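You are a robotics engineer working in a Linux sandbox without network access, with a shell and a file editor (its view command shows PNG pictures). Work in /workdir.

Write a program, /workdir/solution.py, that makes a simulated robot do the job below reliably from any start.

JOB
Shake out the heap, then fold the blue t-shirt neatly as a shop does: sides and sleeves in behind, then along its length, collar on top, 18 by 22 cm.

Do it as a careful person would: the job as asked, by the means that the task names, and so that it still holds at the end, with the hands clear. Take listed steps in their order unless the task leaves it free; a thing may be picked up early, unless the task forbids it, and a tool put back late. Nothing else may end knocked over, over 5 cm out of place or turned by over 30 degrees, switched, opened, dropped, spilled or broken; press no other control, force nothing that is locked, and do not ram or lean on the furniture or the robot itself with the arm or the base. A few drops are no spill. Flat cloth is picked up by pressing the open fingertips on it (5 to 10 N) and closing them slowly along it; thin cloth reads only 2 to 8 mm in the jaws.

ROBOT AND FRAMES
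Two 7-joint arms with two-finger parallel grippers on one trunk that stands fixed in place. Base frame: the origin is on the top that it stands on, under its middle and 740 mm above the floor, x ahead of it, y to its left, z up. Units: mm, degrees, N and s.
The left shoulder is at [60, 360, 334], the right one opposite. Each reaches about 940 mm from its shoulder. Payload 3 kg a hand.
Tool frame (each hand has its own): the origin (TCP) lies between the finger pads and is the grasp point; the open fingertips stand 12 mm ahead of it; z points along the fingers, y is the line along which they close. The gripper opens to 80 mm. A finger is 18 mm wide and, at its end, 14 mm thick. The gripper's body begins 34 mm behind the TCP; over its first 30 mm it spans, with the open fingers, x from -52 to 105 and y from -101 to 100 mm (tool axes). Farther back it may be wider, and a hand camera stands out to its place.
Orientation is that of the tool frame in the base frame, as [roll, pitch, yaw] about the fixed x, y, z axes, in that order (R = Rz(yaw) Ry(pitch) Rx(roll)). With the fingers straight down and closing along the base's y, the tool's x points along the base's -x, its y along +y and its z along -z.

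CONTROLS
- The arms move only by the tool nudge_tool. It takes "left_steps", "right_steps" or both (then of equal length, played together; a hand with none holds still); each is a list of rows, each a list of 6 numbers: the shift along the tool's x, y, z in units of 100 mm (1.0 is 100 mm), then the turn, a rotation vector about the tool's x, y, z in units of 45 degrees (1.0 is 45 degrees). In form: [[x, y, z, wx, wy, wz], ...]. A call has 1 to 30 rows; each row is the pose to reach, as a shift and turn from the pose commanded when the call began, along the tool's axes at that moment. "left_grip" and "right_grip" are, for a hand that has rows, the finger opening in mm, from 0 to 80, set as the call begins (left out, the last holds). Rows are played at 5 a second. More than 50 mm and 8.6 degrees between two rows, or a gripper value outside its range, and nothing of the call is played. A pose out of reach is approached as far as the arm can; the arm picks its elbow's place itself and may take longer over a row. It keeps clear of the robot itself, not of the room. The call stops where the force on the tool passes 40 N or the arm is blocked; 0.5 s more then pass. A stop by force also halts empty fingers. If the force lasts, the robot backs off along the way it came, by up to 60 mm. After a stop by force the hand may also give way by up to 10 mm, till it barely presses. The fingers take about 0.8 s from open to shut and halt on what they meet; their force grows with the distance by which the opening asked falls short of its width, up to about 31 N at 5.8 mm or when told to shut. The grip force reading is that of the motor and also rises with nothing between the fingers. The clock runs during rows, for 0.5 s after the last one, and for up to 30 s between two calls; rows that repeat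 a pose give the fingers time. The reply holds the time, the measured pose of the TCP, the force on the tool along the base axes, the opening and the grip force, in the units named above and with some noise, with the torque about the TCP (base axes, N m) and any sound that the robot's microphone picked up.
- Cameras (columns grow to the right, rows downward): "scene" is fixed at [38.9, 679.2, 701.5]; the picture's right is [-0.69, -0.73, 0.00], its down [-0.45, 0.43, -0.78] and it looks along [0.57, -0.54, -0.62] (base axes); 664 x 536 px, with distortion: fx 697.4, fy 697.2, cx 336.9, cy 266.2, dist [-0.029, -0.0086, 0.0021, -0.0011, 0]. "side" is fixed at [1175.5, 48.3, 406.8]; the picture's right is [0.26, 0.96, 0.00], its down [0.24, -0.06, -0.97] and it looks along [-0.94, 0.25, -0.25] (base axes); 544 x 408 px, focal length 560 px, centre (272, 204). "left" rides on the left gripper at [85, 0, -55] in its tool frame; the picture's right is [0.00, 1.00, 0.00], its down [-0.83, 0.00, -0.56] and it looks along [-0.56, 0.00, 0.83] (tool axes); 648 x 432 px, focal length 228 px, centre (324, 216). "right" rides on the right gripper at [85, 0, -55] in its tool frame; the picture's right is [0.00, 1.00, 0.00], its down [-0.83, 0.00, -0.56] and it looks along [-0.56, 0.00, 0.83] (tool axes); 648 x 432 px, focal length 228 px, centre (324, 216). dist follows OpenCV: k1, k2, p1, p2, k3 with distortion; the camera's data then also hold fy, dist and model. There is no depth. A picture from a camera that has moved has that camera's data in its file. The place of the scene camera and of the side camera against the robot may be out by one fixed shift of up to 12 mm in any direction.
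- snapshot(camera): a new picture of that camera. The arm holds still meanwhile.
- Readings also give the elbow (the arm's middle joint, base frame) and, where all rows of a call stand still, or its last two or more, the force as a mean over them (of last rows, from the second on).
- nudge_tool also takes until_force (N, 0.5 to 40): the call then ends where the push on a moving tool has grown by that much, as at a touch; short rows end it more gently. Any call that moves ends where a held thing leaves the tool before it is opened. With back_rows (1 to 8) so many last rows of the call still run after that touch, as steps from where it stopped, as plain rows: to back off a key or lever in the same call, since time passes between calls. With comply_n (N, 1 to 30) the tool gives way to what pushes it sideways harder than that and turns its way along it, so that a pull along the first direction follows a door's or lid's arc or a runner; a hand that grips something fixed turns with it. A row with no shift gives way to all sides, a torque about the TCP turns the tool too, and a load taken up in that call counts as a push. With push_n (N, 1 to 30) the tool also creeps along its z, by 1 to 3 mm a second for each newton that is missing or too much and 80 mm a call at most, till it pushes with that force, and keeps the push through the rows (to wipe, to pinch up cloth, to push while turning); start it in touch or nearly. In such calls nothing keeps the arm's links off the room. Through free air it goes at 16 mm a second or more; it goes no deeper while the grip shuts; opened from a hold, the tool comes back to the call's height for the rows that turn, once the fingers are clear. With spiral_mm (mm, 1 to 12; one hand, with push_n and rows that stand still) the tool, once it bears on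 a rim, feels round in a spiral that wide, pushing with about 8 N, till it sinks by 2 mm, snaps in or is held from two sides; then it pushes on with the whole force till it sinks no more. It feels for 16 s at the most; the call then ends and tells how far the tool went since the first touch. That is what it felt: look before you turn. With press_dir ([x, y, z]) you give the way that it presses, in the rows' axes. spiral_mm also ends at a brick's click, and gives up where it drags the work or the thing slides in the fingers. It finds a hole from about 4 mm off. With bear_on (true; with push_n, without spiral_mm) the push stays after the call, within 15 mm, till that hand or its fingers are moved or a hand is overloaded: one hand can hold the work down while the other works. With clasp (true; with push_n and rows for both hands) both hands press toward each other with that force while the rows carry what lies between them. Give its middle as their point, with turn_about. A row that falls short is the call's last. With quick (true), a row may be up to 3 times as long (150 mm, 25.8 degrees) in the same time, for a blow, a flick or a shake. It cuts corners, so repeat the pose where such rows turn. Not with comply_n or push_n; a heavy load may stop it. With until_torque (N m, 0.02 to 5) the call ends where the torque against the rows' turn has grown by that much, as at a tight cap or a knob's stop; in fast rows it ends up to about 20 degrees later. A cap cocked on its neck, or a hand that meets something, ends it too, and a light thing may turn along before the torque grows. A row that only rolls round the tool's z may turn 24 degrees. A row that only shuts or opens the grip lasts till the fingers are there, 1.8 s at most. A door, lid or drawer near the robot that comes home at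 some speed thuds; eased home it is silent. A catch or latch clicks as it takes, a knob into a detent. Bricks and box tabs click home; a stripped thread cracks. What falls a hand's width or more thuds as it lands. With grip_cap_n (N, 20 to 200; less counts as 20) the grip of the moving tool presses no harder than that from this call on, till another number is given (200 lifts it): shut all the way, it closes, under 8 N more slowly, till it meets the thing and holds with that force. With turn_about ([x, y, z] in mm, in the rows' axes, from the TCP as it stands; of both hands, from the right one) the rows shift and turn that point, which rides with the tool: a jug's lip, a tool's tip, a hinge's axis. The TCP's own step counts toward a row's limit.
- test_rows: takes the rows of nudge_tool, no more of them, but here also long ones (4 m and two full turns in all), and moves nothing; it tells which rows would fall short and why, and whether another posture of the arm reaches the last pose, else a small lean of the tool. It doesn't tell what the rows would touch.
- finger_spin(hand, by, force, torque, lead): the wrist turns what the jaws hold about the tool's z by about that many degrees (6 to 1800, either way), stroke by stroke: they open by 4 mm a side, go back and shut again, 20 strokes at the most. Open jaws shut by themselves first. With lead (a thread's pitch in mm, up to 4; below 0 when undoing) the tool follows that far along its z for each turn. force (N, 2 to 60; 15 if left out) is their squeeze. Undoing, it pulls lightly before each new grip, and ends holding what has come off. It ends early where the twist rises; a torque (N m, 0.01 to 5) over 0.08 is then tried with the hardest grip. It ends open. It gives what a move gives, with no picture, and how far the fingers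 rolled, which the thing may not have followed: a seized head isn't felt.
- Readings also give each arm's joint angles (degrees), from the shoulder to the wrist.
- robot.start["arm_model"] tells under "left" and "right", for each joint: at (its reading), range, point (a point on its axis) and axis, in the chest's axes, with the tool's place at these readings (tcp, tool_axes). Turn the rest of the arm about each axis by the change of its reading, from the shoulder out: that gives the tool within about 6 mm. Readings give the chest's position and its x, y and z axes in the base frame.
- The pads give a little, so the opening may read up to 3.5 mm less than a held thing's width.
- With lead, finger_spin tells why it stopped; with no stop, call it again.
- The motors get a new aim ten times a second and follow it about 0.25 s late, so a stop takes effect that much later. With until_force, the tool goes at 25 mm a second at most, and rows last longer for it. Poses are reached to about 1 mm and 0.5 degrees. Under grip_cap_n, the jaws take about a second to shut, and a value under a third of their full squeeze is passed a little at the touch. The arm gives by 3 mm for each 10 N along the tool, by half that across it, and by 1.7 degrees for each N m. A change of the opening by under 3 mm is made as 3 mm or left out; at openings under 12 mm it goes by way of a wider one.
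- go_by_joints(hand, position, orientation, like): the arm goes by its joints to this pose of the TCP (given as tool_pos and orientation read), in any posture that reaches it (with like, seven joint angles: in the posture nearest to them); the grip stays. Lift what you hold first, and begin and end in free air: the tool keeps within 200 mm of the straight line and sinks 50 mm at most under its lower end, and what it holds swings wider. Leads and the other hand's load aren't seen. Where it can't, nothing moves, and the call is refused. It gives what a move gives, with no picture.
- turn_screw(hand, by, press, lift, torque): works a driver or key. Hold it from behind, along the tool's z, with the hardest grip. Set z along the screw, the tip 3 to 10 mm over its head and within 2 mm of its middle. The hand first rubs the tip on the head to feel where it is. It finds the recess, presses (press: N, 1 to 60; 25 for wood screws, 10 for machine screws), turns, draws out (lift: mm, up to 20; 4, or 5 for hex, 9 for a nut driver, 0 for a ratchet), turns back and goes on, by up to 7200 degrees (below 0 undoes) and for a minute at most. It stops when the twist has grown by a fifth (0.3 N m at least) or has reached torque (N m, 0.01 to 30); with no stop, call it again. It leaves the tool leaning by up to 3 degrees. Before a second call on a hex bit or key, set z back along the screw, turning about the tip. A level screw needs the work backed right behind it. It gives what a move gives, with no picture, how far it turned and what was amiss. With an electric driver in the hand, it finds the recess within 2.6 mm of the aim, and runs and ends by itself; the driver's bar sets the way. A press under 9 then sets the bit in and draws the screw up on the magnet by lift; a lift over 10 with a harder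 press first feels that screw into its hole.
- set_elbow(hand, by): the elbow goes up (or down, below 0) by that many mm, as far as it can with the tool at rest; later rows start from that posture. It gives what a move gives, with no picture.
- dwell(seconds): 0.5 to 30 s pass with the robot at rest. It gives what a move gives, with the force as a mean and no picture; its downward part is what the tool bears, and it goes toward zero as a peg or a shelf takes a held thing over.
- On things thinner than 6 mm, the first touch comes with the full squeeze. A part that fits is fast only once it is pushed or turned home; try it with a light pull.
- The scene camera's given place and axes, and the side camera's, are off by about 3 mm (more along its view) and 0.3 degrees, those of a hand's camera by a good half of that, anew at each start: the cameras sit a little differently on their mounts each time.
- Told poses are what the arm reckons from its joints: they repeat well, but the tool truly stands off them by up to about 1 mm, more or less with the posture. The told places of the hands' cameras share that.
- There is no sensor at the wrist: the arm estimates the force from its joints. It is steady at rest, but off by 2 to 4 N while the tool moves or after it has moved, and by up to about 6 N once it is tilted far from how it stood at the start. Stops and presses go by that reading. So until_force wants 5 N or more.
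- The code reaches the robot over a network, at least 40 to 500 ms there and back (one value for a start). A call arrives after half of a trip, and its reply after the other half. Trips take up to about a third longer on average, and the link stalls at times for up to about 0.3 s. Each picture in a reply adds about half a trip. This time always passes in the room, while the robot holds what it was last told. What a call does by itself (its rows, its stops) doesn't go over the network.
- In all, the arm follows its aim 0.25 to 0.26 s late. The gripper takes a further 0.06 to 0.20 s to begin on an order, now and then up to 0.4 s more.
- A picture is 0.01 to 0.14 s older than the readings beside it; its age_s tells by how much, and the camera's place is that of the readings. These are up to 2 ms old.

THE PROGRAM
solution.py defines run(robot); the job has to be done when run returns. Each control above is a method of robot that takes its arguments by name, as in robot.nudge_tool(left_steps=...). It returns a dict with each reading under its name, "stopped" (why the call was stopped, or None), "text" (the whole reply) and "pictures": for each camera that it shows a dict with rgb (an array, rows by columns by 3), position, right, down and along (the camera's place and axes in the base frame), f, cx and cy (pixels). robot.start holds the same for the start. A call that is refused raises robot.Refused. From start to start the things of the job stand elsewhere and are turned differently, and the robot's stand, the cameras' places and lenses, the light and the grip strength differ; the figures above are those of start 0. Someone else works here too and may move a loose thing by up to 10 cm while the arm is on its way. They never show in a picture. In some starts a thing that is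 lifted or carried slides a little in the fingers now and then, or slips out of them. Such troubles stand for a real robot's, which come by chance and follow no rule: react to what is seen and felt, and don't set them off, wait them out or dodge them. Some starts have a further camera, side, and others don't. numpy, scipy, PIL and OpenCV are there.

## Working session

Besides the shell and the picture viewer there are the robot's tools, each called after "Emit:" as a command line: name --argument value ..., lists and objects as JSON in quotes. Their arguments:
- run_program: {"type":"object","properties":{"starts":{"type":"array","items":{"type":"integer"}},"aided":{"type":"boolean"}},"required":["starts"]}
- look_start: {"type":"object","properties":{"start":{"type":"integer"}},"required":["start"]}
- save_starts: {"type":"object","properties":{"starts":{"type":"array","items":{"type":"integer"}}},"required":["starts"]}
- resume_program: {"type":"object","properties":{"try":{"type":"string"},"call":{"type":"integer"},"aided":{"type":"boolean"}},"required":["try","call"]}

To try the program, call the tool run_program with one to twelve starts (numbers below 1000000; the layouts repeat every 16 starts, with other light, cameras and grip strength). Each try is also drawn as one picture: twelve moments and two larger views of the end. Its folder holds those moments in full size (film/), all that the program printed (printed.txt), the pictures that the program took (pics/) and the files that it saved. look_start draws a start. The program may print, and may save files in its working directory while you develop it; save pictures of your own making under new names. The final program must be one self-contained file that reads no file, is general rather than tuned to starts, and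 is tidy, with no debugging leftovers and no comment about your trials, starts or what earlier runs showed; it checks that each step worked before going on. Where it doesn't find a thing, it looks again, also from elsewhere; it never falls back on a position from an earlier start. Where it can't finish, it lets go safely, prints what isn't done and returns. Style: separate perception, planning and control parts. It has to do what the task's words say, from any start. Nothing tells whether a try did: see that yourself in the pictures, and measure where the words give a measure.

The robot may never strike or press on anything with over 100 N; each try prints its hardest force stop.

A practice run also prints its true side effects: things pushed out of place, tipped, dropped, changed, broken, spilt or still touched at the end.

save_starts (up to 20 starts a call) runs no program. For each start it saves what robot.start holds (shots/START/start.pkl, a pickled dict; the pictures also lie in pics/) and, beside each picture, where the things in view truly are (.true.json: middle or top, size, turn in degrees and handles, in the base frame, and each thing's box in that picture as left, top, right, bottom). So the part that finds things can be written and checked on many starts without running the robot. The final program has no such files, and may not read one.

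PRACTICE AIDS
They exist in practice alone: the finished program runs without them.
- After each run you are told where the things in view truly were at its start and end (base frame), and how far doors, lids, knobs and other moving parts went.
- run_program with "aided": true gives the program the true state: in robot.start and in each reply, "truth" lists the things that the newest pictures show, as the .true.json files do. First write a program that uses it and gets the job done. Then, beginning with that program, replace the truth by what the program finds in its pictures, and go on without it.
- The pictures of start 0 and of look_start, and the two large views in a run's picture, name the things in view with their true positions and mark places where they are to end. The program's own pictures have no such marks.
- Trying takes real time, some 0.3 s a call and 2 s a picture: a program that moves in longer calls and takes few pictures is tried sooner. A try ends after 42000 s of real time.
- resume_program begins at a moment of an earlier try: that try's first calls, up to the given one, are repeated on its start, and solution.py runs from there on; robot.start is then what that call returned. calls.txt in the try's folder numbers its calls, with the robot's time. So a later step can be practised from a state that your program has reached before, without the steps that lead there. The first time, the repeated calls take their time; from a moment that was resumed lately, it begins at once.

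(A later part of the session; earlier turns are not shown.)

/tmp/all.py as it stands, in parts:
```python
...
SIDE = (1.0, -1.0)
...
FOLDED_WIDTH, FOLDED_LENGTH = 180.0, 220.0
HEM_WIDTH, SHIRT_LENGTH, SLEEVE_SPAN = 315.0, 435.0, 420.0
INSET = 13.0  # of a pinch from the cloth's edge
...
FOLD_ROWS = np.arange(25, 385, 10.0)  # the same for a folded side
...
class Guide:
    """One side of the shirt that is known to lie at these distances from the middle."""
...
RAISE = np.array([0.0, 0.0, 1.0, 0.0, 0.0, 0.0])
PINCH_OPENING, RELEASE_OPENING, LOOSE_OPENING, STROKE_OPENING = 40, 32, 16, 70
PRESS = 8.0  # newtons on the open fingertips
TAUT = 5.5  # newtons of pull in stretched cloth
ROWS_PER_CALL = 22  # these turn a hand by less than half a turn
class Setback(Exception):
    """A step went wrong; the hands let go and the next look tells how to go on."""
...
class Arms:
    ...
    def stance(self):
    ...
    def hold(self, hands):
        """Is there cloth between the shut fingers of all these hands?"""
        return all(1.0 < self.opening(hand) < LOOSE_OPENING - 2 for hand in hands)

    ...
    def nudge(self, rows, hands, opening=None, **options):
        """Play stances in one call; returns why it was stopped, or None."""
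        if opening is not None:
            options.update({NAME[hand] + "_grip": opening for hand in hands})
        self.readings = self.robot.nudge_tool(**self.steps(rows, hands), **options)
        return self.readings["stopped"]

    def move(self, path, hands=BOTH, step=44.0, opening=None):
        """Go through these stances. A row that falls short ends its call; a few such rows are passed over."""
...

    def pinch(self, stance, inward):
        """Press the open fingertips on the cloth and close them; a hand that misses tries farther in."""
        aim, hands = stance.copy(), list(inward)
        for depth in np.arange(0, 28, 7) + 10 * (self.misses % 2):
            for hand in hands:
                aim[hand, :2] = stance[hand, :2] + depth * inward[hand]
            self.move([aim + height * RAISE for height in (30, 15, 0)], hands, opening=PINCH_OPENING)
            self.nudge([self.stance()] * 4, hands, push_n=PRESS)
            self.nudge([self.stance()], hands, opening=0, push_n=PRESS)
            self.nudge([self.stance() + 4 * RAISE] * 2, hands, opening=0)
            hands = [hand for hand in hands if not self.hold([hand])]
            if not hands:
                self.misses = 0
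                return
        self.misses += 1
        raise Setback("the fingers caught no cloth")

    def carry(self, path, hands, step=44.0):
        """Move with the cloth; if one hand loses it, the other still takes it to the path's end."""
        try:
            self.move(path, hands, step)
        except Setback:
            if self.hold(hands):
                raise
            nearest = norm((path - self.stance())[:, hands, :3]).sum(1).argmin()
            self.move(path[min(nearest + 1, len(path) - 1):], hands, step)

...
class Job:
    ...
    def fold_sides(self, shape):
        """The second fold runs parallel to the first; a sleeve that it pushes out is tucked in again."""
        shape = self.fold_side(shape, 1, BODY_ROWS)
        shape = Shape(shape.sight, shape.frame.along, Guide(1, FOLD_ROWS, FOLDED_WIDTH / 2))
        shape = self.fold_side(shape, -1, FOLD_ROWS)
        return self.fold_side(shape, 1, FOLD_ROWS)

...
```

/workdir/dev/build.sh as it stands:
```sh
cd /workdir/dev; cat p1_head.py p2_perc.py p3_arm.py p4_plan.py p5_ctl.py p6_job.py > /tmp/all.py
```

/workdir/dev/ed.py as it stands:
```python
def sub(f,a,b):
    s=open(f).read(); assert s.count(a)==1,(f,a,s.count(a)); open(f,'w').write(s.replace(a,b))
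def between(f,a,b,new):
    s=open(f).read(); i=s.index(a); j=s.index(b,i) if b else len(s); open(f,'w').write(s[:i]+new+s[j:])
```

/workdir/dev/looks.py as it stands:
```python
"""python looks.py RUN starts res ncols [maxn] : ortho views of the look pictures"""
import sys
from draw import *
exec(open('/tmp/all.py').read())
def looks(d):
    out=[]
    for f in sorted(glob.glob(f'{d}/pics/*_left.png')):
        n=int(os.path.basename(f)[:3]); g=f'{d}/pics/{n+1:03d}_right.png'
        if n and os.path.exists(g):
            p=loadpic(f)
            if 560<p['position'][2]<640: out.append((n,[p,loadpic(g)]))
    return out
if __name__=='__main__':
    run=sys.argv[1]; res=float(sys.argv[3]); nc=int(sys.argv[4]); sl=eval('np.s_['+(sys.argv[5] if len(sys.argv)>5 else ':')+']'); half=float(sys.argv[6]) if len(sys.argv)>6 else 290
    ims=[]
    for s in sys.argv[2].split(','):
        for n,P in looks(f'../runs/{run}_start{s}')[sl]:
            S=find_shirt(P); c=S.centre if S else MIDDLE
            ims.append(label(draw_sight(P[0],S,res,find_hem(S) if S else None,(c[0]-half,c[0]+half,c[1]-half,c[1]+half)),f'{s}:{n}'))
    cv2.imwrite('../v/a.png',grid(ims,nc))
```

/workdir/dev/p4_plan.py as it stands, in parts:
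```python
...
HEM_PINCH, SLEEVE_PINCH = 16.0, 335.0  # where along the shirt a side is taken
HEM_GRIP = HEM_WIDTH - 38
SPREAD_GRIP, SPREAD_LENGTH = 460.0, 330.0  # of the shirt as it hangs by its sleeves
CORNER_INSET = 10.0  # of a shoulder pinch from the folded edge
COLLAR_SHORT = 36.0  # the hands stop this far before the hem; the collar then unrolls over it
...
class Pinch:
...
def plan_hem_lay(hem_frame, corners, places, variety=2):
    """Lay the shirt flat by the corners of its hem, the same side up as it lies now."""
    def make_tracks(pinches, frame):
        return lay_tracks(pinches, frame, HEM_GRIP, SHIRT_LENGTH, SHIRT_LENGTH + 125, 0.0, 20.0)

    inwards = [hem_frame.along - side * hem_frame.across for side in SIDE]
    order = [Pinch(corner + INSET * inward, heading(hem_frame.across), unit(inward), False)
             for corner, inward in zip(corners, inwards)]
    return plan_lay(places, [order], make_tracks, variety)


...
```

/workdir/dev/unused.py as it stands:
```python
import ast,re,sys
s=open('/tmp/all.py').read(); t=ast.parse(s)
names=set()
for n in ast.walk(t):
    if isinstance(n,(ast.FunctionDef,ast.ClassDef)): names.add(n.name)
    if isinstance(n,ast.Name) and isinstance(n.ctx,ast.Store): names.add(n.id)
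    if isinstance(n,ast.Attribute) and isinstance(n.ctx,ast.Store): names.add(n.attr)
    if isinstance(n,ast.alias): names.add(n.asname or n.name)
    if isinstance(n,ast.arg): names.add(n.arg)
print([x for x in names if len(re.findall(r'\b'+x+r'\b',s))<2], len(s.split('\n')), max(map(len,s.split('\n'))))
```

View /workdir/v/a.png

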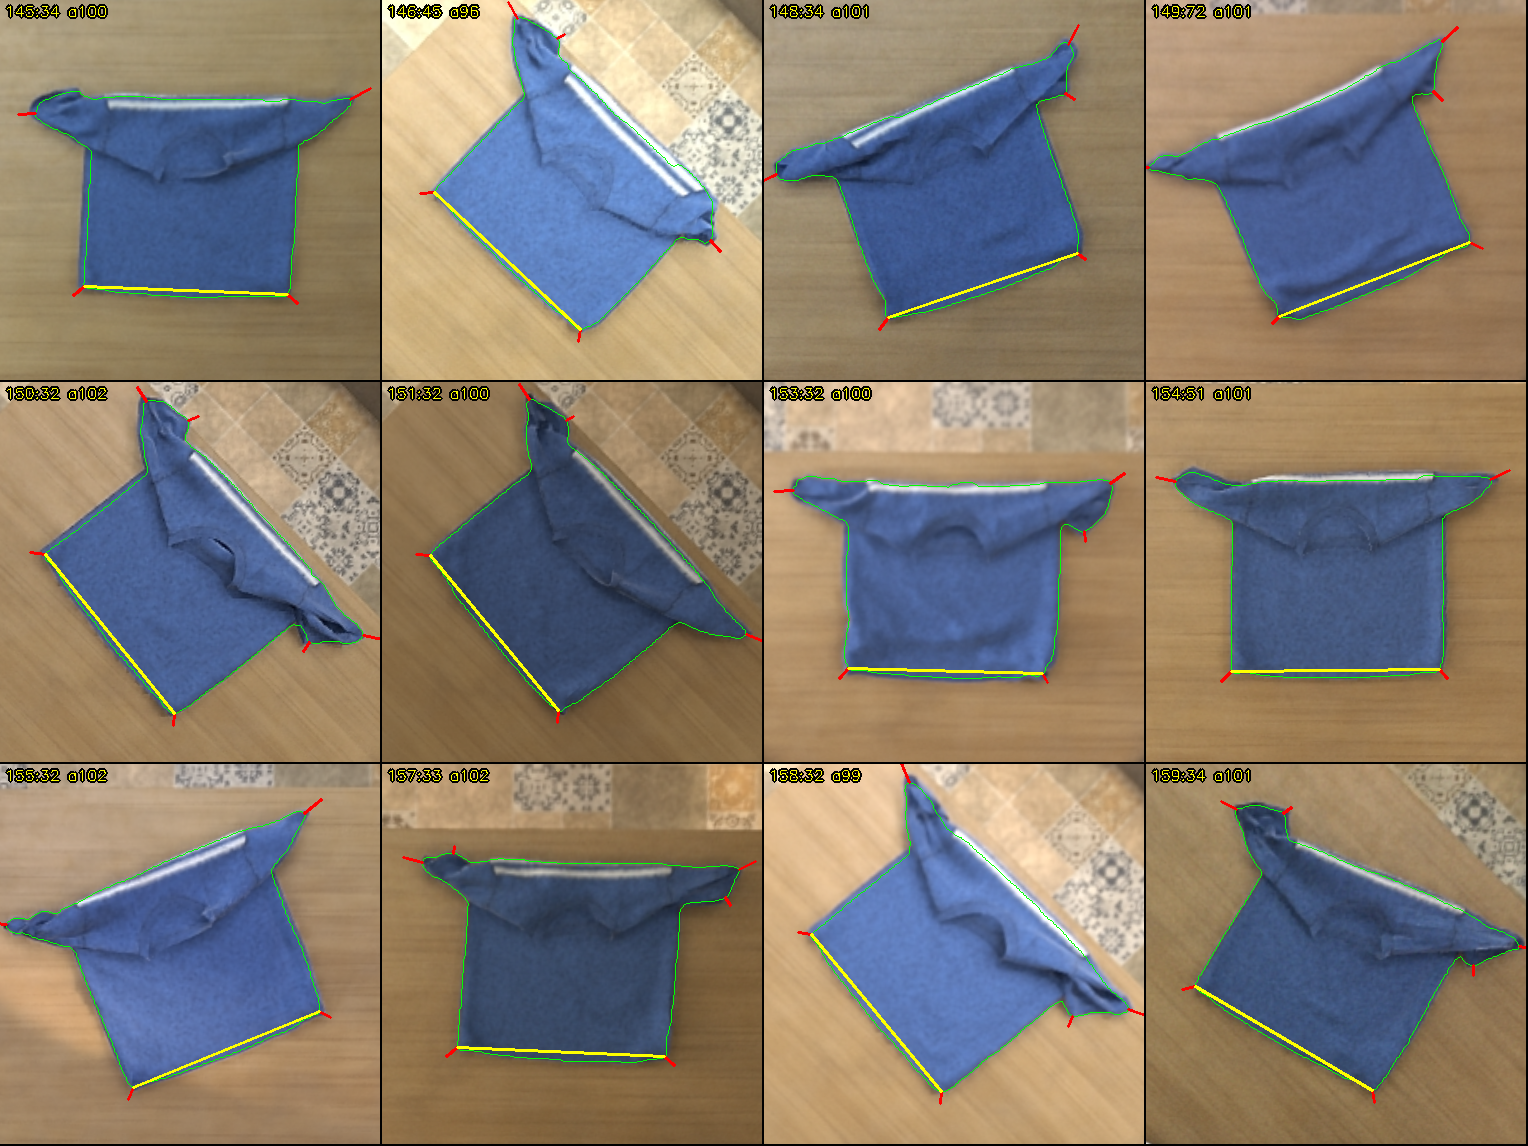

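```bash
cd /workdir/dev; cat sides.py | head -30; python sides.py 017 2>&1 | cut -c1-200 | head -50; cat strips.py | head -20
```

```text
"""python sides.py RUN: the folded edges in the axes of the flat shirt (first round)"""
import sys,re
from looks import *
A=[];B=[]
for d in sorted(glob.glob(f'../runs/{sys.argv[1]}_start*')):
    S=[find_shirt(P) for n,P in looks(d)]
    k=next((i for i in range(1,len(S)-1) if S[i-1].area>122000 and 98000<S[i].area<116000 and S[i+1].area<85000),None)
    if k is None: continue
    q=S[k+1].outline-S[k+1].centre; ax=np.linalg.svd(q,full_matrices=False)[2][0]
    w=lambda a:(lambda s:s.edge(330,1)+s.edge(330,-1)-s.edge(100,1)-s.edge(100,-1))(Shape(S[k-1],a))
    f=Shape(S[k-1],ax if w(ax)>w(-ax) else -ax); one=Shape(S[k],f.frame.along,Guide(-1,BODY_ROWS,f.edges(-1)))
    us=(30,100,170,240,310,380); e1=[one.edge(u,1) for u in us]
    P=one.frame.from_base(S[k+1].outline); e=lambda u,s:(s*P[np.abs(P[:,0]-u)<4,1]).max()
    e2=[e(u,-1) for u in us]; A.append(e1); B.append(e2); I=lambda v:np.round(v).astype(int)
    print(d[-3:],'reach',I([f.edge(335,1),f.edge(335,-1)]),'first',I(e1),'then',I([e(u,1) for u in us]),'second',I(e2))
print(np.round(np.median(A,0)),np.round(np.std(A,0)),np.round(np.median(B,0)),np.round(np.std(B,0)))
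145 reach [195 182] first [97 96 92 89 85 83] then [85 86 83 81 76 73] second [ 90  99 100 104 109 113]
146 reach [189 197] first [93 94 92 92 90 90] then [93 92 88 86 81 79] second [101 102  98  97  97  96]
148 reach [197 182] first [91 89 91 87 85 86] then [84 84 87 82 80 80] second [ 98 105 107 107 110 116]
149 reach [192 190] first [98 95 90 92 91 91] then [86 85 84 86 85 85] second [ 94  97  97 100 104 107]
150 reach [194 197] first [81 85 88 88 86 88] then [70 77 82 84 84 87] second [ 99 104 113 115 119 117]
151 reach [196 188] first [80 87 87 86 86 87] then [68 74 75 73 73 74] second [ 99  99 100 100  99 101]
153 reach [207 176] first [95 95 93 89 87 85] then [91 91 85 83 77 75] second [ 76  93 101 101 102 103]
154 reach [190 193] first [78 82 84 85 85 86] then [63 68 71 72 74 75] second [103 104 103 100  98  99]
155 reach [210 179] first [97 97 93 93 93 91] then [80 83 81 82 82 80] second [ 98  98  99  97  97 100]
157 reach [196 192] first [103 101  99  94  92  91] then [97 95 93 89 87 85] second [81 93 93 95 99 99]
158 reach [197 192] first [82 86 86 88 86 85] then [79 83 83 84 83 81] second [95 97 96 96 96 97]
159 reach [191 181] first [81 83 83 84 85 86] then [72 73 73 73 74 74] second [103 103 104 102 100 102]
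[92. 91. 91. 89. 86. 87.] [8. 6. 4. 3. 3. 3.] [ 98.  99. 100. 100. 100. 102.] [8. 4. 5. 5. 7. 7.]
"""python strips.py RUN start:pic ... : outline in shirt axes"""
import sys
from looks import *
ims=[]
import os; res=float(os.environ.get("RES",1.25)); W=int(os.environ.get("W",230))
for a in sys.argv[2:]:
    s,n=a.split(':'); L=dict(looks(f'../runs/{sys.argv[1]}_start{s}')); ks=sorted(L); n=int(n); n=ks[n] if n<0 else n; P=L[n]
    S=find_shirt(P,5); d=S.outline-S.centre; ax=np.linalg.svd(d,full_matrices=False)[2][0]
    if S.area>110000:
        h=find_hem(S); ax=h.frame.along if h else ax
    else:
        def plain(ax):
            sh=Shape(S,ax); return sh.striped(np.arange(30,110,4),np.arange(-80,81,4))-sh.striped(np.arange(sh.length-110,sh.length-30,4),np.arange(-80,81,4))
        if plain(ax)<plain(-ax): ax=-ax
    sh=Shape(S,ax)
    U,V=np.meshgrid(np.arange(470,-25,-res),np.arange(W,-W,-res),indexing='ij')
    q=sh.frame.to_base(np.stack([U,V],-1)); u,v=project(P[0],np.dstack([q,np.full(U.shape,5.)]))
    im=cv2.remap(P[0]['rgb'],u.astype('f4'),v.astype('f4'),cv2.INTER_LINEAR)[:,:,::-1].copy()
    for vv in (-90,90): cv2.line(im,(int((W-vv)/res),0),(int((W-vv)/res),im.shape[0]),(0,0,255),1)
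    for uu in (0,435): cv2.line(im,(0,int((470-uu)/res)),(im.shape[1],int((470-uu)/res)),(0,0,255),1)
```

```bash
cd /workdir/dev; mkdir -p old17; cp p[1-6]_*.py old17/; cat > /tmp/e.py <<'E'
from ed import *
f='p5_ctl.py'
between(f,'    def pinch(self, stance, inward):','    def carry(self','''    def touch_down(self, hands):
        """Feel down to the cloth; a hand whose force reading is off creeps slowly and gets more time."""
        for _ in range(3):
            before = self.stance()[:, 2]
            self.nudge([self.stance()] * 4, hands, push_n=PRESS)
            after = self.stance()[:, 2]
            hands = [hand for hand in hands if IN_TOUCH < after[hand] < before[hand] - 2]
            if not hands:
                return

    def pinch(self, stance, inward):
        """Press the open fingertips on the cloth and close them; a hand that misses tries farther in."""
        aim, hands = stance.copy(), list(inward)
        for depth in np.arange(0, 36, 9) + 10 * (self.misses % 2):
            for hand in hands:
                aim[hand, :2] = stance[hand, :2] + depth * inward[hand]
            self.move([aim + height * RAISE for height in (30, 15, 0)], hands, opening=PINCH_OPENING)
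            self.touch_down(hands)
            self.nudge([self.stance()], hands, opening=0, push_n=PRESS)
            self.nudge([self.stance() + 4 * RAISE] * 2, hands, opening=0)
            hands = [hand for hand in hands if not self.hold([hand])]
            if not hands:
                self.misses = 0
                return
        self.misses += 1
        raise Setback("the fingers caught no cloth")

''')
sub(f,'TAUT = 5.5','IN_TOUCH = 19.0  # tool height at which they are on flat cloth, or very nearly\nTAUT = 5.5')
f='p4_plan.py'
sub(f,'HEM_GRIP = HEM_WIDTH - 38\n','HEM_INSET = 17.0  # along the hem, which is taut between two pinches and cannot be drawn into them\nHEM_GRIP = HEM_WIDTH - 2 * HEM_INSET - 12\n')
sub(f,'''    inwards = [hem_frame.along - side * hem_frame.across for side in SIDE]
    order = [Pinch(corner + INSET * inward,''','''    inwards = [INSET * hem_frame.along - side * HEM_INSET * hem_frame.across for side in SIDE]
    order = [Pinch(corner + inward,''')
sub(f,'CORNER_INSET = 10.0','WIDENING = 5.0  # the last fold makes the shirt this much wider\nCORNER_INSET = 10.0')
sub('p6_job.py','Guide(1, FOLD_ROWS, FOLDED_WIDTH / 2))','Guide(1, FOLD_ROWS, FOLDED_WIDTH / 2 - WIDENING))')
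E
PYTHONPATH=. python /tmp/e.py; sh build.sh; python unused.py; python fake2.py 9 3 2 2>&1 | grep -v slack; cp /tmp/all.py ../solution.py; cp /tmp/all.py old17/all18.py; grep -n "#" ../solution.py | cut -c1-150 | sed -n 1,60p
```

```text
[] 1326 120
===== 9
Shaking the shirt out by two corners
Shaking the shirt out by its hem
Folding a side in
Folding a side in
Folding the collar end over
Smoothing the collar
The shirt measures 194 by 219 mm
The shirt is folded
  clock 137 cpu 28
===== 3
Shaking the shirt out by two corners
Shaking the shirt out by its hem
Folding a side in
Folding a side in
Folding the collar end over
Smoothing the collar
The shirt measures 190 by 218 mm
The shirt is folded
  clock 136 cpu 18
===== 2
Shaking the shirt out by two corners
Shaking the shirt out by its hem
Folding a side in
Folding a side in
Folding the collar end over
Smoothing the collar
The shirt measures 189 by 219 mm
The shirt is folded
  clock 134 cpu 14
28:INSET = 13.0  # of a pinch from the cloth's edge
31:# ---------------------------------------------------------------- geometry
82:# ---------------------------------------------------------------- perception
86:FEET = np.array([[0, 0, 55], [60, 360, 80], [60, -360, 80]], float)  # x, y, radius of mast and arms
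87:FINGER_ROW = 0.63  # share of a hand camera's rows that the gripper leaves free
88:CLOTH_HEIGHT, PACKAGE_HEIGHT = 5.0, 15.0  # of the outline over the table
89:STRIDE = 3.0  # between the points of an outline
90:BODY_ROWS = np.arange(25, 225, 10.0)  # heights over the hem at which the sides are straight
91:FOLD_ROWS = np.arange(25, 385, 10.0)  # the same for a folded side
198:    sleeve: float  # from 0 to 1: how much the outline near it is notched, as at an armpit
207:        self.opened = self.area > 65000  # no longer a heap
292:    corners: tuple  # the points at +v and at -v
410:# ---------------------------------------------------------------- planning: the arms
424:ASKEW = (LEANS[:, 1] < -30) | (LEANS[:, 2] != 0)  # no good for a pinch
425:HOVER, CLEAR = 150.0, 90.0  # tool heights before and just after the work on the cloth
426:MIDDLE = np.array([410.0, 0.0])  # both arms work well around here
427:AMPLE = 25.0  # more slack than this is no better
511:    closing: np.ndarray  # heading of the line along which the fingers close, at each point
512:    freedom: float  # by how much that heading may be missed
513:    inward: np.ndarray  # into the cloth at the pinch
514:    heaped: bool = False  # the hand camera should stay off the cloth
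523:    usable: bool = None  # known once the next steps have been rehearsed there
528:    path: np.ndarray  # hover, pinch, the way with the cloth, two stances of retreat
529:    inward: dict  # for each hand that pinches
594:# ---------------------------------------------------------------- planning: the cloth
596:TOUCH = 27.0  # tool height from which the fingers feel their way down
597:HEM_PINCH, SLEEVE_PINCH = 16.0, 335.0  # where along the shirt a side is taken
598:HEM_INSET = 17.0  # along the hem, which is taut between two pinches and cannot be drawn into them
600:SPREAD_GRIP, SPREAD_LENGTH = 460.0, 330.0  # of the shirt as it hangs by its sleeves
601:WIDENING = 5.0  # the last fold makes the shirt this much wider
602:CORNER_INSET = 10.0  # of a shoulder pinch from the folded edge
603:COLLAR_SHORT = 36.0  # the hands stop this far before the hem; the collar then unrolls over it
605:ROLL_LIFT = 45.0  # the collar end is rolled over this low, so that the sleeves cannot drop out
606:RISE = 5  # waypoints from the pinch up to where the shirt hangs
828:# ---------------------------------------------------------------- control
832:PRESS = 8.0  # newtons on the open fingertips
833:IN_TOUCH = 19.0  # tool height at which they are on flat cloth, or very nearly
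834:TAUT = 5.5  # newtons of pull in stretched cloth
835:ROWS_PER_CALL = 22  # these turn a hand by less than half a turn
865:        self.misses = 0  # pinches in a row that caught nothing
1072:# ---------------------------------------------------------------- the job
1085:        self.spot = MIDDLE  # where the shirt is expected
1086:        self.doubted = None  # the last sight that a close view did not bear out
1087:        self.drags = 0  # corners drawn since the shirt was last shaken
1088:        self.spreads = 0  # how often it was shaken out by two corners
1089:        self.repeated = False  # the last time by the corners that it had been let go by
1091:        self.place = self.last_held = None  # where the shirt was last laid, and where it was let go
```

Emit:
run_program --starts '[160,161,162,163,165,166,168,171,172,173,174,175]'

```text
start 160: the program ran to its end; ended at 214 s after 126 calls; force stops 2, the hardest at 51 N; side effects: none; picture: runs/018_start160/film.png
truly, at the start (base frame, mm): blue t-shirt middle [497.0, 382.0, 32.0], its own corners (two of the hem, then the upper outer ends) [[576.0, 376.0, 1.0], [503.0, 378.0, 1.0], [461.0, 487.0, 1.0], [541.0, 298.0, 1.0]], the middle of its top edge [417.0, 416.0, 5.0], 21% lying open
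truly, at the end (base frame, mm): blue t-shirt middle [322.0, -93.0, 14.0], its own corners (two of the hem, then the upper outer ends) [[263.0, -148.0, 16.0], [247.0, -132.0, 13.0], [274.0, -80.0, 9.0], [362.0, -140.0, 9.0]], the middle of its top edge [243.0, -164.0, 2.0], 27% lying open
Shaking the shirt out by two corners
Shaking the shirt out by its hem
Folding a side in
Folding a side in
Folding the collar end over
Smoothing the collar
The shirt measures 172 by 223 mm
The shirt is folded

start 161: the program ran to its end; ended at 172 s after 118 calls; force stops 2, the hardest at 50 N; side effects: none; picture: runs/018_start161/film.png
truly, at the start (base frame, mm): blue t-shirt middle [438.0, 367.0, 32.0], its own corners (two of the hem, then the upper outer ends) [[517.0, 366.0, 1.0], [445.0, 363.0, 1.0], [396.0, 469.0, 1.0], [487.0, 286.0, 1.0]], the middle of its top edge [356.0, 396.0, 5.0], 21% lying open
truly, at the end (base frame, mm): blue t-shirt middle [339.0, 88.0, 14.0], its own corners (two of the hem, then the upper outer ends) [[267.0, 138.0, 14.0], [292.0, 172.0, 10.0], [358.0, 102.0, 13.0], [320.0, 78.0, 18.0]], the middle of its top edge [269.0, 162.0, 3.0], 26% lying open
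Shaking the shirt out by two corners
Shaking the shirt out by its hem
Folding a side in
Folding a side in
Folding the collar end over
Smoothing the collar
The shirt measures 182 by 221 mm
The shirt is folded

start 162: the program ran to its end; ended at 815 s after 431 calls; force stops 0; side effects: none; picture: runs/018_start162/film.png
truly, at the start (base frame, mm): blue t-shirt middle [324.0, -15.0, 32.0], its own corners (two of the hem, then the upper outer ends) [[396.0, -48.0, 1.0], [328.0, -22.0, 1.0], [326.0, 95.0, 1.0], [337.0, -109.0, 1.0]], the middle of its top edge [260.0, 43.0, 5.0], 20% lying open
truly, at the end (base frame, mm): blue t-shirt middle [263.0, 32.0, 15.0], its own corners (two of the hem, then the upper outer ends) [[204.0, -47.0, 14.0], [186.0, -10.0, 9.0], [241.0, 37.0, 25.0], [278.0, 19.0, 14.0]], the middle of its top edge [209.0, -55.0, 17.0], 26% lying open
Shaking the shirt out by two corners
Shaking the shirt out by its hem
Folding a side in
Folding a side in
Folding the collar end over
Setback: an arm fell short of its aim
Smoothing the collar
The shirt measures 169 by 341 mm
Not right yet: wrong length, chest not spread on top
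Shaking the shirt out by two corners
Shaking the shirt out by two corners
Shaking the shirt out by two corners
Shaking the shirt out by two corners
Shaking the shirt out by two corners
Shaking the shirt out by two corners
Shaking the shirt out by two corners
Shaking the shirt out by its hem
Folding a side in
Folding a side in
Folding the collar end over
Smoothing the collar
The shirt measures 182 by 210 mm
The shirt is folded

start 163: the program ran to its end; ended at 227 s after 135 calls; force stops 2, the hardest at 67 N; side effects: none; picture: runs/018_start163/film.png
truly, at the start (base frame, mm): blue t-shirt middle [426.0, -5.0, 32.0], its own corners (two of the hem, then the upper outer ends) [[505.0, -15.0, 1.0], [432.0, -9.0, 1.0], [397.0, 102.0, 1.0], [465.0, -91.0, 1.0]], the middle of its top edge [348.0, 34.0, 5.0], 20% lying open
truly, at the end (base frame, mm): blue t-shirt middle [276.0, 2.0, 14.0], its own corners (two of the hem, then the upper outer ends) [[192.0, -10.0, 15.0], [193.0, 21.0, 10.0], [276.0, 20.0, 11.0], [290.0, -37.0, 17.0]], the middle of its top edge [165.0, -2.0, 2.0], 26% lying open
Shaking the shirt out by two corners
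Shaking the shirt out by its hem
Folding a side in
Folding a side in
Folding the collar end over
Smoothing the collar
The shirt measures 176 by 225 mm
The shirt is folded

start 165: the program ran to its end; ended at 240 s after 170 calls; force stops 1, the hardest at 48 N; side effects: none; picture: runs/018_start165/film.png
truly, at the start (base frame, mm): blue t-shirt middle [462.0, 420.0, 32.0], its own corners (two of the hem, then the upper outer ends) [[540.0, 435.0, 1.0], [469.0, 417.0, 1.0], [400.0, 511.0, 1.0], [527.0, 351.0, 1.0]], the middle of its top edge [376.0, 431.0, 5.0], 21% lying open
truly, at the end (base frame, mm): blue t-shirt middle [270.0, 38.0, 14.0], its own corners (two of the hem, then the upper outer ends) [[198.0, 34.0, 10.0], [194.0, 51.0, 10.0], [258.0, 111.0, 14.0], [248.0, 15.0, 19.0]], the middle of its top edge [156.0, 29.0, 2.0], 26% lying open
Drawing a corner within reach of both hands
Shaking the shirt out by two corners
Shaking the shirt out by its hem
Folding a side in
Folding a side in
Folding the collar end over
Smoothing the collar
The shirt measures 175 by 227 mm
The shirt is folded

start 166: the program ran to its end; ended at 192 s after 129 calls; force stops 0; side effects: none; picture: runs/018_start166/film.png
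truly, at the start (base frame, mm): blue t-shirt middle [307.0, 4.0, 32.0], its own corners (two of the hem, then the upper outer ends) [[368.0, -47.0, 1.0], [309.0, -4.0, 1.0], [338.0, 109.0, 1.0], [294.0, -90.0, 1.0]], the middle of its top edge [261.0, 78.0, 5.0], 20% lying open
truly, at the end (base frame, mm): blue t-shirt middle [480.0, 158.0, 14.0], its own corners (two of the hem, then the upper outer ends) [[515.0, 257.0, 10.0], [555.0, 208.0, 11.0], [523.0, 129.0, 13.0], [451.0, 176.0, 15.0]], the middle of its top edge [548.0, 232.0, 2.0], 27% lying open
Shaking the shirt out by two corners
Shaking the shirt out by its hem
Folding a side in
Folding a side in
Folding the collar end over
Smoothing the collar
The shirt measures 178 by 215 mm
The shirt is folded

start 168: the program ran to its end; ended at 199 s after 166 calls; force stops 0; side effects: none; picture: runs/018_start168/film.png
truly, at the start (base frame, mm): blue t-shirt middle [213.0, -31.0, 32.0], its own corners (two of the hem, then the upper outer ends) [[137.0, -53.0, 1.0], [205.0, -29.0, 1.0], [283.0, -117.0, 1.0], [143.0, 32.0, 1.0]], the middle of its top edge [300.0, -35.0, 5.0], 21% lying open
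truly, at the end (base frame, mm): blue t-shirt middle [498.0, 88.0, 13.0], its own corners (two of the hem, then the upper outer ends) [[538.0, 176.0, 10.0], [561.0, 143.0, 15.0], [542.0, 65.0, 14.0], [463.0, 130.0, 13.0]], the middle of its top edge [572.0, 157.0, 4.0], 26% lying open
Shaking the shirt out by two corners
Shaking the shirt out by its hem
Folding a side in
Folding a side in
Folding the collar end over
Smoothing the collar
The shirt measures 181 by 217 mm
The shirt is folded

start 171: the program ran to its end; ended at 227 s after 134 calls; force stops 1, the hardest at 52 N; side effects: none; picture: runs/018_start171/film.png
truly, at the start (base frame, mm): blue t-shirt middle [444.0, -9.0, 32.0], its own corners (two of the hem, then the upper outer ends) [[523.0, -20.0, 1.0], [450.0, -14.0, 1.0], [415.0, 97.0, 1.0], [483.0, -96.0, 1.0]], the middle of its top edge [367.0, 29.0, 5.0], 21% lying open
truly, at the end (base frame, mm): blue t-shirt middle [268.0, -11.0, 14.0], its own corners (two of the hem, then the upper outer ends) [[196.0, -20.0, 16.0], [194.0, 7.0, 8.0], [246.0, 44.0, 15.0], [257.0, -47.0, 14.0]], the middle of its top edge [173.0, -25.0, 10.0], 26% lying open
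Shaking the shirt out by two corners
Shaking the shirt out by its hem
Folding a side in
Folding a side in
Folding the collar end over
Smoothing the collar
The shirt measures 178 by 215 mm
The shirt is folded

start 172: the program ran to its end; ended at 241 s after 122 calls; force stops 1, the hardest at 41 N; side effects: none; picture: runs/018_start172/film.png
truly, at the start (base frame, mm): blue t-shirt middle [339.0, -133.0, 32.0], its own corners (two of the hem, then the upper outer ends) [[393.0, -191.0, 1.0], [341.0, -141.0, 1.0], [384.0, -32.0, 1.0], [315.0, -224.0, 1.0]], the middle of its top edge [304.0, -54.0, 5.0], 20% lying open
truly, at the end (base frame, mm): blue t-shirt middle [472.0, 83.0, 14.0], its own corners (two of the hem, then the upper outer ends) [[527.0, 156.0, 16.0], [547.0, 127.0, 8.0], [522.0, 49.0, 17.0], [449.0, 93.0, 15.0]], the middle of its top edge [543.0, 164.0, 2.0], 25% lying open
truly, parts that move: brown mailer right front ear turns from 90 (shut) to 0 (open) degrees: -0 at the start, -0 to -0 on the way, -0 at the end; brown mailer right outer wall turns from 90 (shut) to 0 (open) degrees: -0 at the start, -0 to -0 on the way, -0 at the end; brown mailer front wall turns from 90 (shut) to 0 (open) degrees: 0 at the start, 0 to 0 on the way, 0 at the end
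Shaking the shirt out by two corners
Shaking the shirt out by its hem
Folding a side in
Folding a side in
Folding the collar end over
Smoothing the collar
The shirt measures 172 by 224 mm
The shirt is folded

start 173: the program ran to its end; ended at 224 s after 143 calls; force stops 1, the hardest at 62 N; side effects: none; picture: runs/018_start173/film.png
truly, at the start (base frame, mm): blue t-shirt middle [401.0, 220.0, 32.0], its own corners (two of the hem, then the upper outer ends) [[480.0, 228.0, 1.0], [408.0, 216.0, 1.0], [348.0, 316.0, 1.0], [459.0, 145.0, 1.0]], the middle of its top edge [317.0, 239.0, 5.0], 21% lying open
truly, at the end (base frame, mm): blue t-shirt middle [363.0, 109.0, 16.0], its own corners (two of the hem, then the upper outer ends) [[346.0, 196.0, 13.0], [394.0, 205.0, 11.0], [406.0, 110.0, 16.0], [319.0, 85.0, 22.0]], the middle of its top edge [365.0, 217.0, 2.0], 25% lying open
Shaking the shirt out by two corners
Shaking the shirt out by its hem
Folding a side in
Folding a side in
Folding the collar end over
Smoothing the collar
The shirt measures 178 by 218 mm
The shirt is folded

start 174: the program ran to its end; ended at 182 s after 123 calls; force stops 0; side effects: none; picture: runs/018_start174/film.png
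truly, at the start (base frame, mm): blue t-shirt middle [381.0, 14.0, 32.0], its own corners (two of the hem, then the upper outer ends) [[446.0, -31.0, 1.0], [384.0, 7.0, 1.0], [403.0, 122.0, 1.0], [377.0, -80.0, 1.0]], the middle of its top edge [329.0, 84.0, 5.0], 21% lying open; breakfast tray middle [402.0, 220.0, -157.0], turned 45.0 degrees
truly, at the end (base frame, mm): blue t-shirt middle [438.0, 117.0, 15.0], its own corners (two of the hem, then the upper outer ends) [[499.0, 195.0, 17.0], [521.0, 170.0, 11.0], [447.0, 97.0, 23.0], [396.0, 123.0, 10.0]], the middle of its top edge [506.0, 193.0, 19.0], 25% lying open
Shaking the shirt out by two corners
Shaking the shirt out by its hem
Folding a side in
Folding a side in
Folding the collar end over
Smoothing the collar
The shirt measures 177 by 217 mm
The shirt is folded

start 175: the program ran to its end; ended at 206 s after 128 calls; force stops 1, the hardest at 49 N; side effects: none; picture: runs/018_start175/film.png
truly, at the start (base frame, mm): blue t-shirt middle [551.0, 180.0, 32.0], its own corners (two of the hem, then the upper outer ends) [[602.0, 119.0, 1.0], [553.0, 172.0, 1.0], [601.0, 278.0, 1.0], [522.0, 90.0, 1.0]], the middle of its top edge [520.0, 261.0, 5.0], 20% lying open
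truly, at the end (base frame, mm): blue t-shirt middle [326.0, 160.0, 13.0], its own corners (two of the hem, then the upper outer ends) [[254.0, 216.0, 9.0], [279.0, 255.0, 11.0], [339.0, 174.0, 20.0], [297.0, 162.0, 16.0]], the middle of its top edge [252.0, 231.0, 6.0], 26% lying open
Shaking the shirt out by two corners
Shaking the shirt out by its hem
Folding a side in
Folding a side in
Folding the collar end over
Smoothing the collar
The shirt measures 179 by 219 mm
The shirt is folded
```

```bash
cd /workdir/dev; python packs.py $(for s in 160 161 162 163 165 166 168 171 172 173 174 175; do echo 018_start$s; done) | tr '\n' ';'
```

```text
018_start160 [] ;018_start161 [] ;018_start162 [] ;018_start163 [] ;018_start165 [] ;018_start166 [] ;018_start168 [] ;018_start171 [] ;018_start172 [] ;018_start173 [] ;018_start174 [] ;018_start175 [] ;
```

View /workdir/v/a.png

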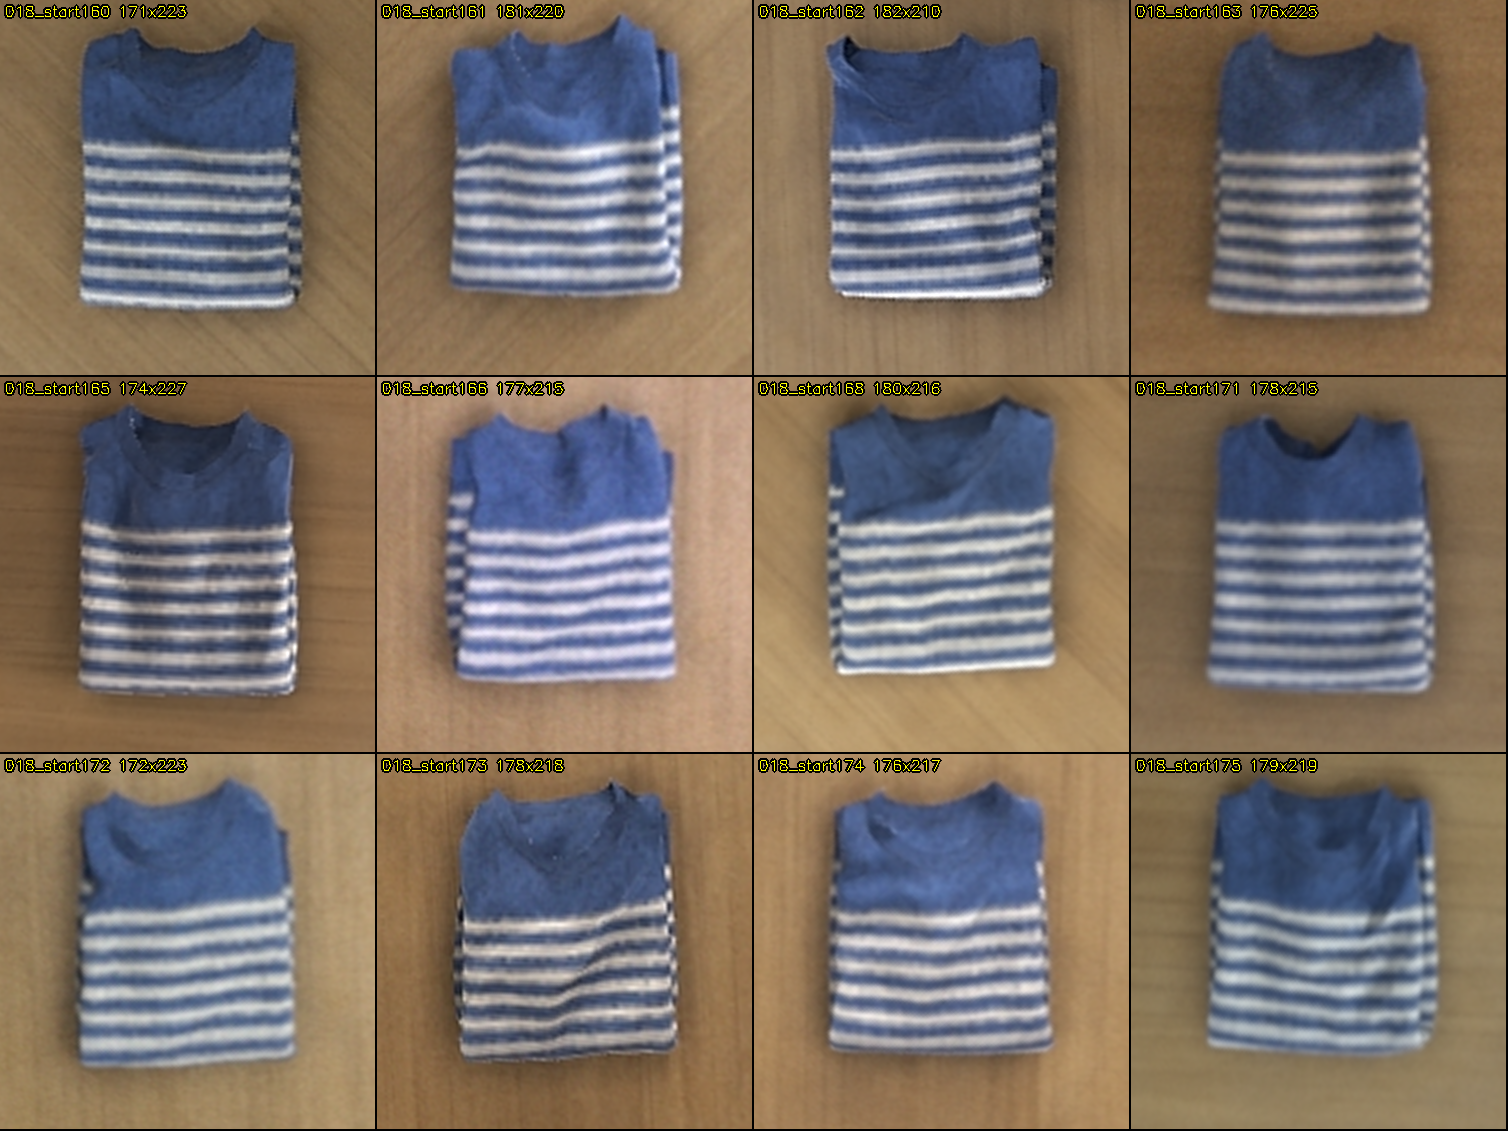

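View /workdir/runs/018_start162/film.png

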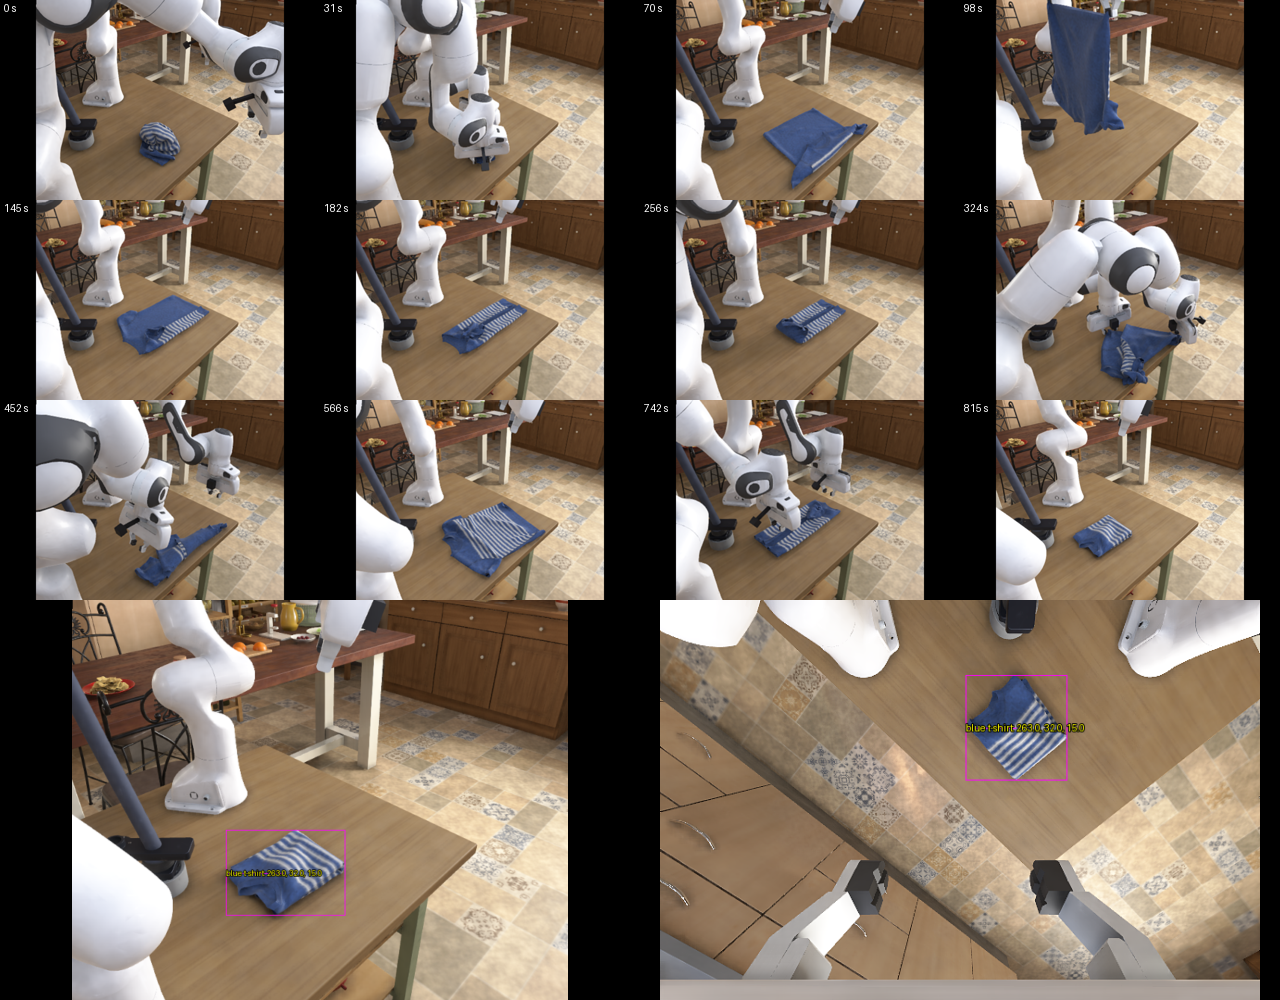

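```bash
cd /workdir/runs/018_start162; sed -n 95,150p calls.txt | grep -v test_rows | cut -c1-210; cd ..; grep -il "thud" 018_start*/calls.txt 018_start*/printed.txt
```

```text
102 187.1 s nudge_tool
103 187.6 s snapshot
104 188.3 s snapshot
105 191.0 s nudge_tool
106 192.8 s nudge_tool
107 194.8 s nudge_tool
108 196.7 s nudge_tool
109 198.8 s nudge_tool
110 200.8 s nudge_tool
111 203.8 s nudge_tool
112 205.1 s set_elbow
113 206.3 s nudge_tool
114 207.5 s set_elbow
115 208.7 s nudge_tool
116 210.0 s set_elbow
117 211.2 s nudge_tool
118 212.4 s set_elbow
119 213.7 s nudge_tool
120 214.9 s set_elbow
121 216.1 s nudge_tool
123 217.7 s nudge_tool
124 219.3 s nudge_tool
126 223.3 s nudge_tool
128 227.3 s nudge_tool
129 227.8 s snapshot
130 228.4 s snapshot
132 230.9 s nudge_tool
133 231.4 s snapshot
134 232.2 s snapshot
137 237.0 s nudge_tool
138 238.6 s nudge_tool
139 242.5 s nudge_tool
140 244.5 s nudge_tool
142 248.3 s nudge_tool
143 248.7 s snapshot
144 249.4 s snapshot
146 251.6 s nudge_tool
147 252.1 s snapshot
148 252.7 s snapshot
```

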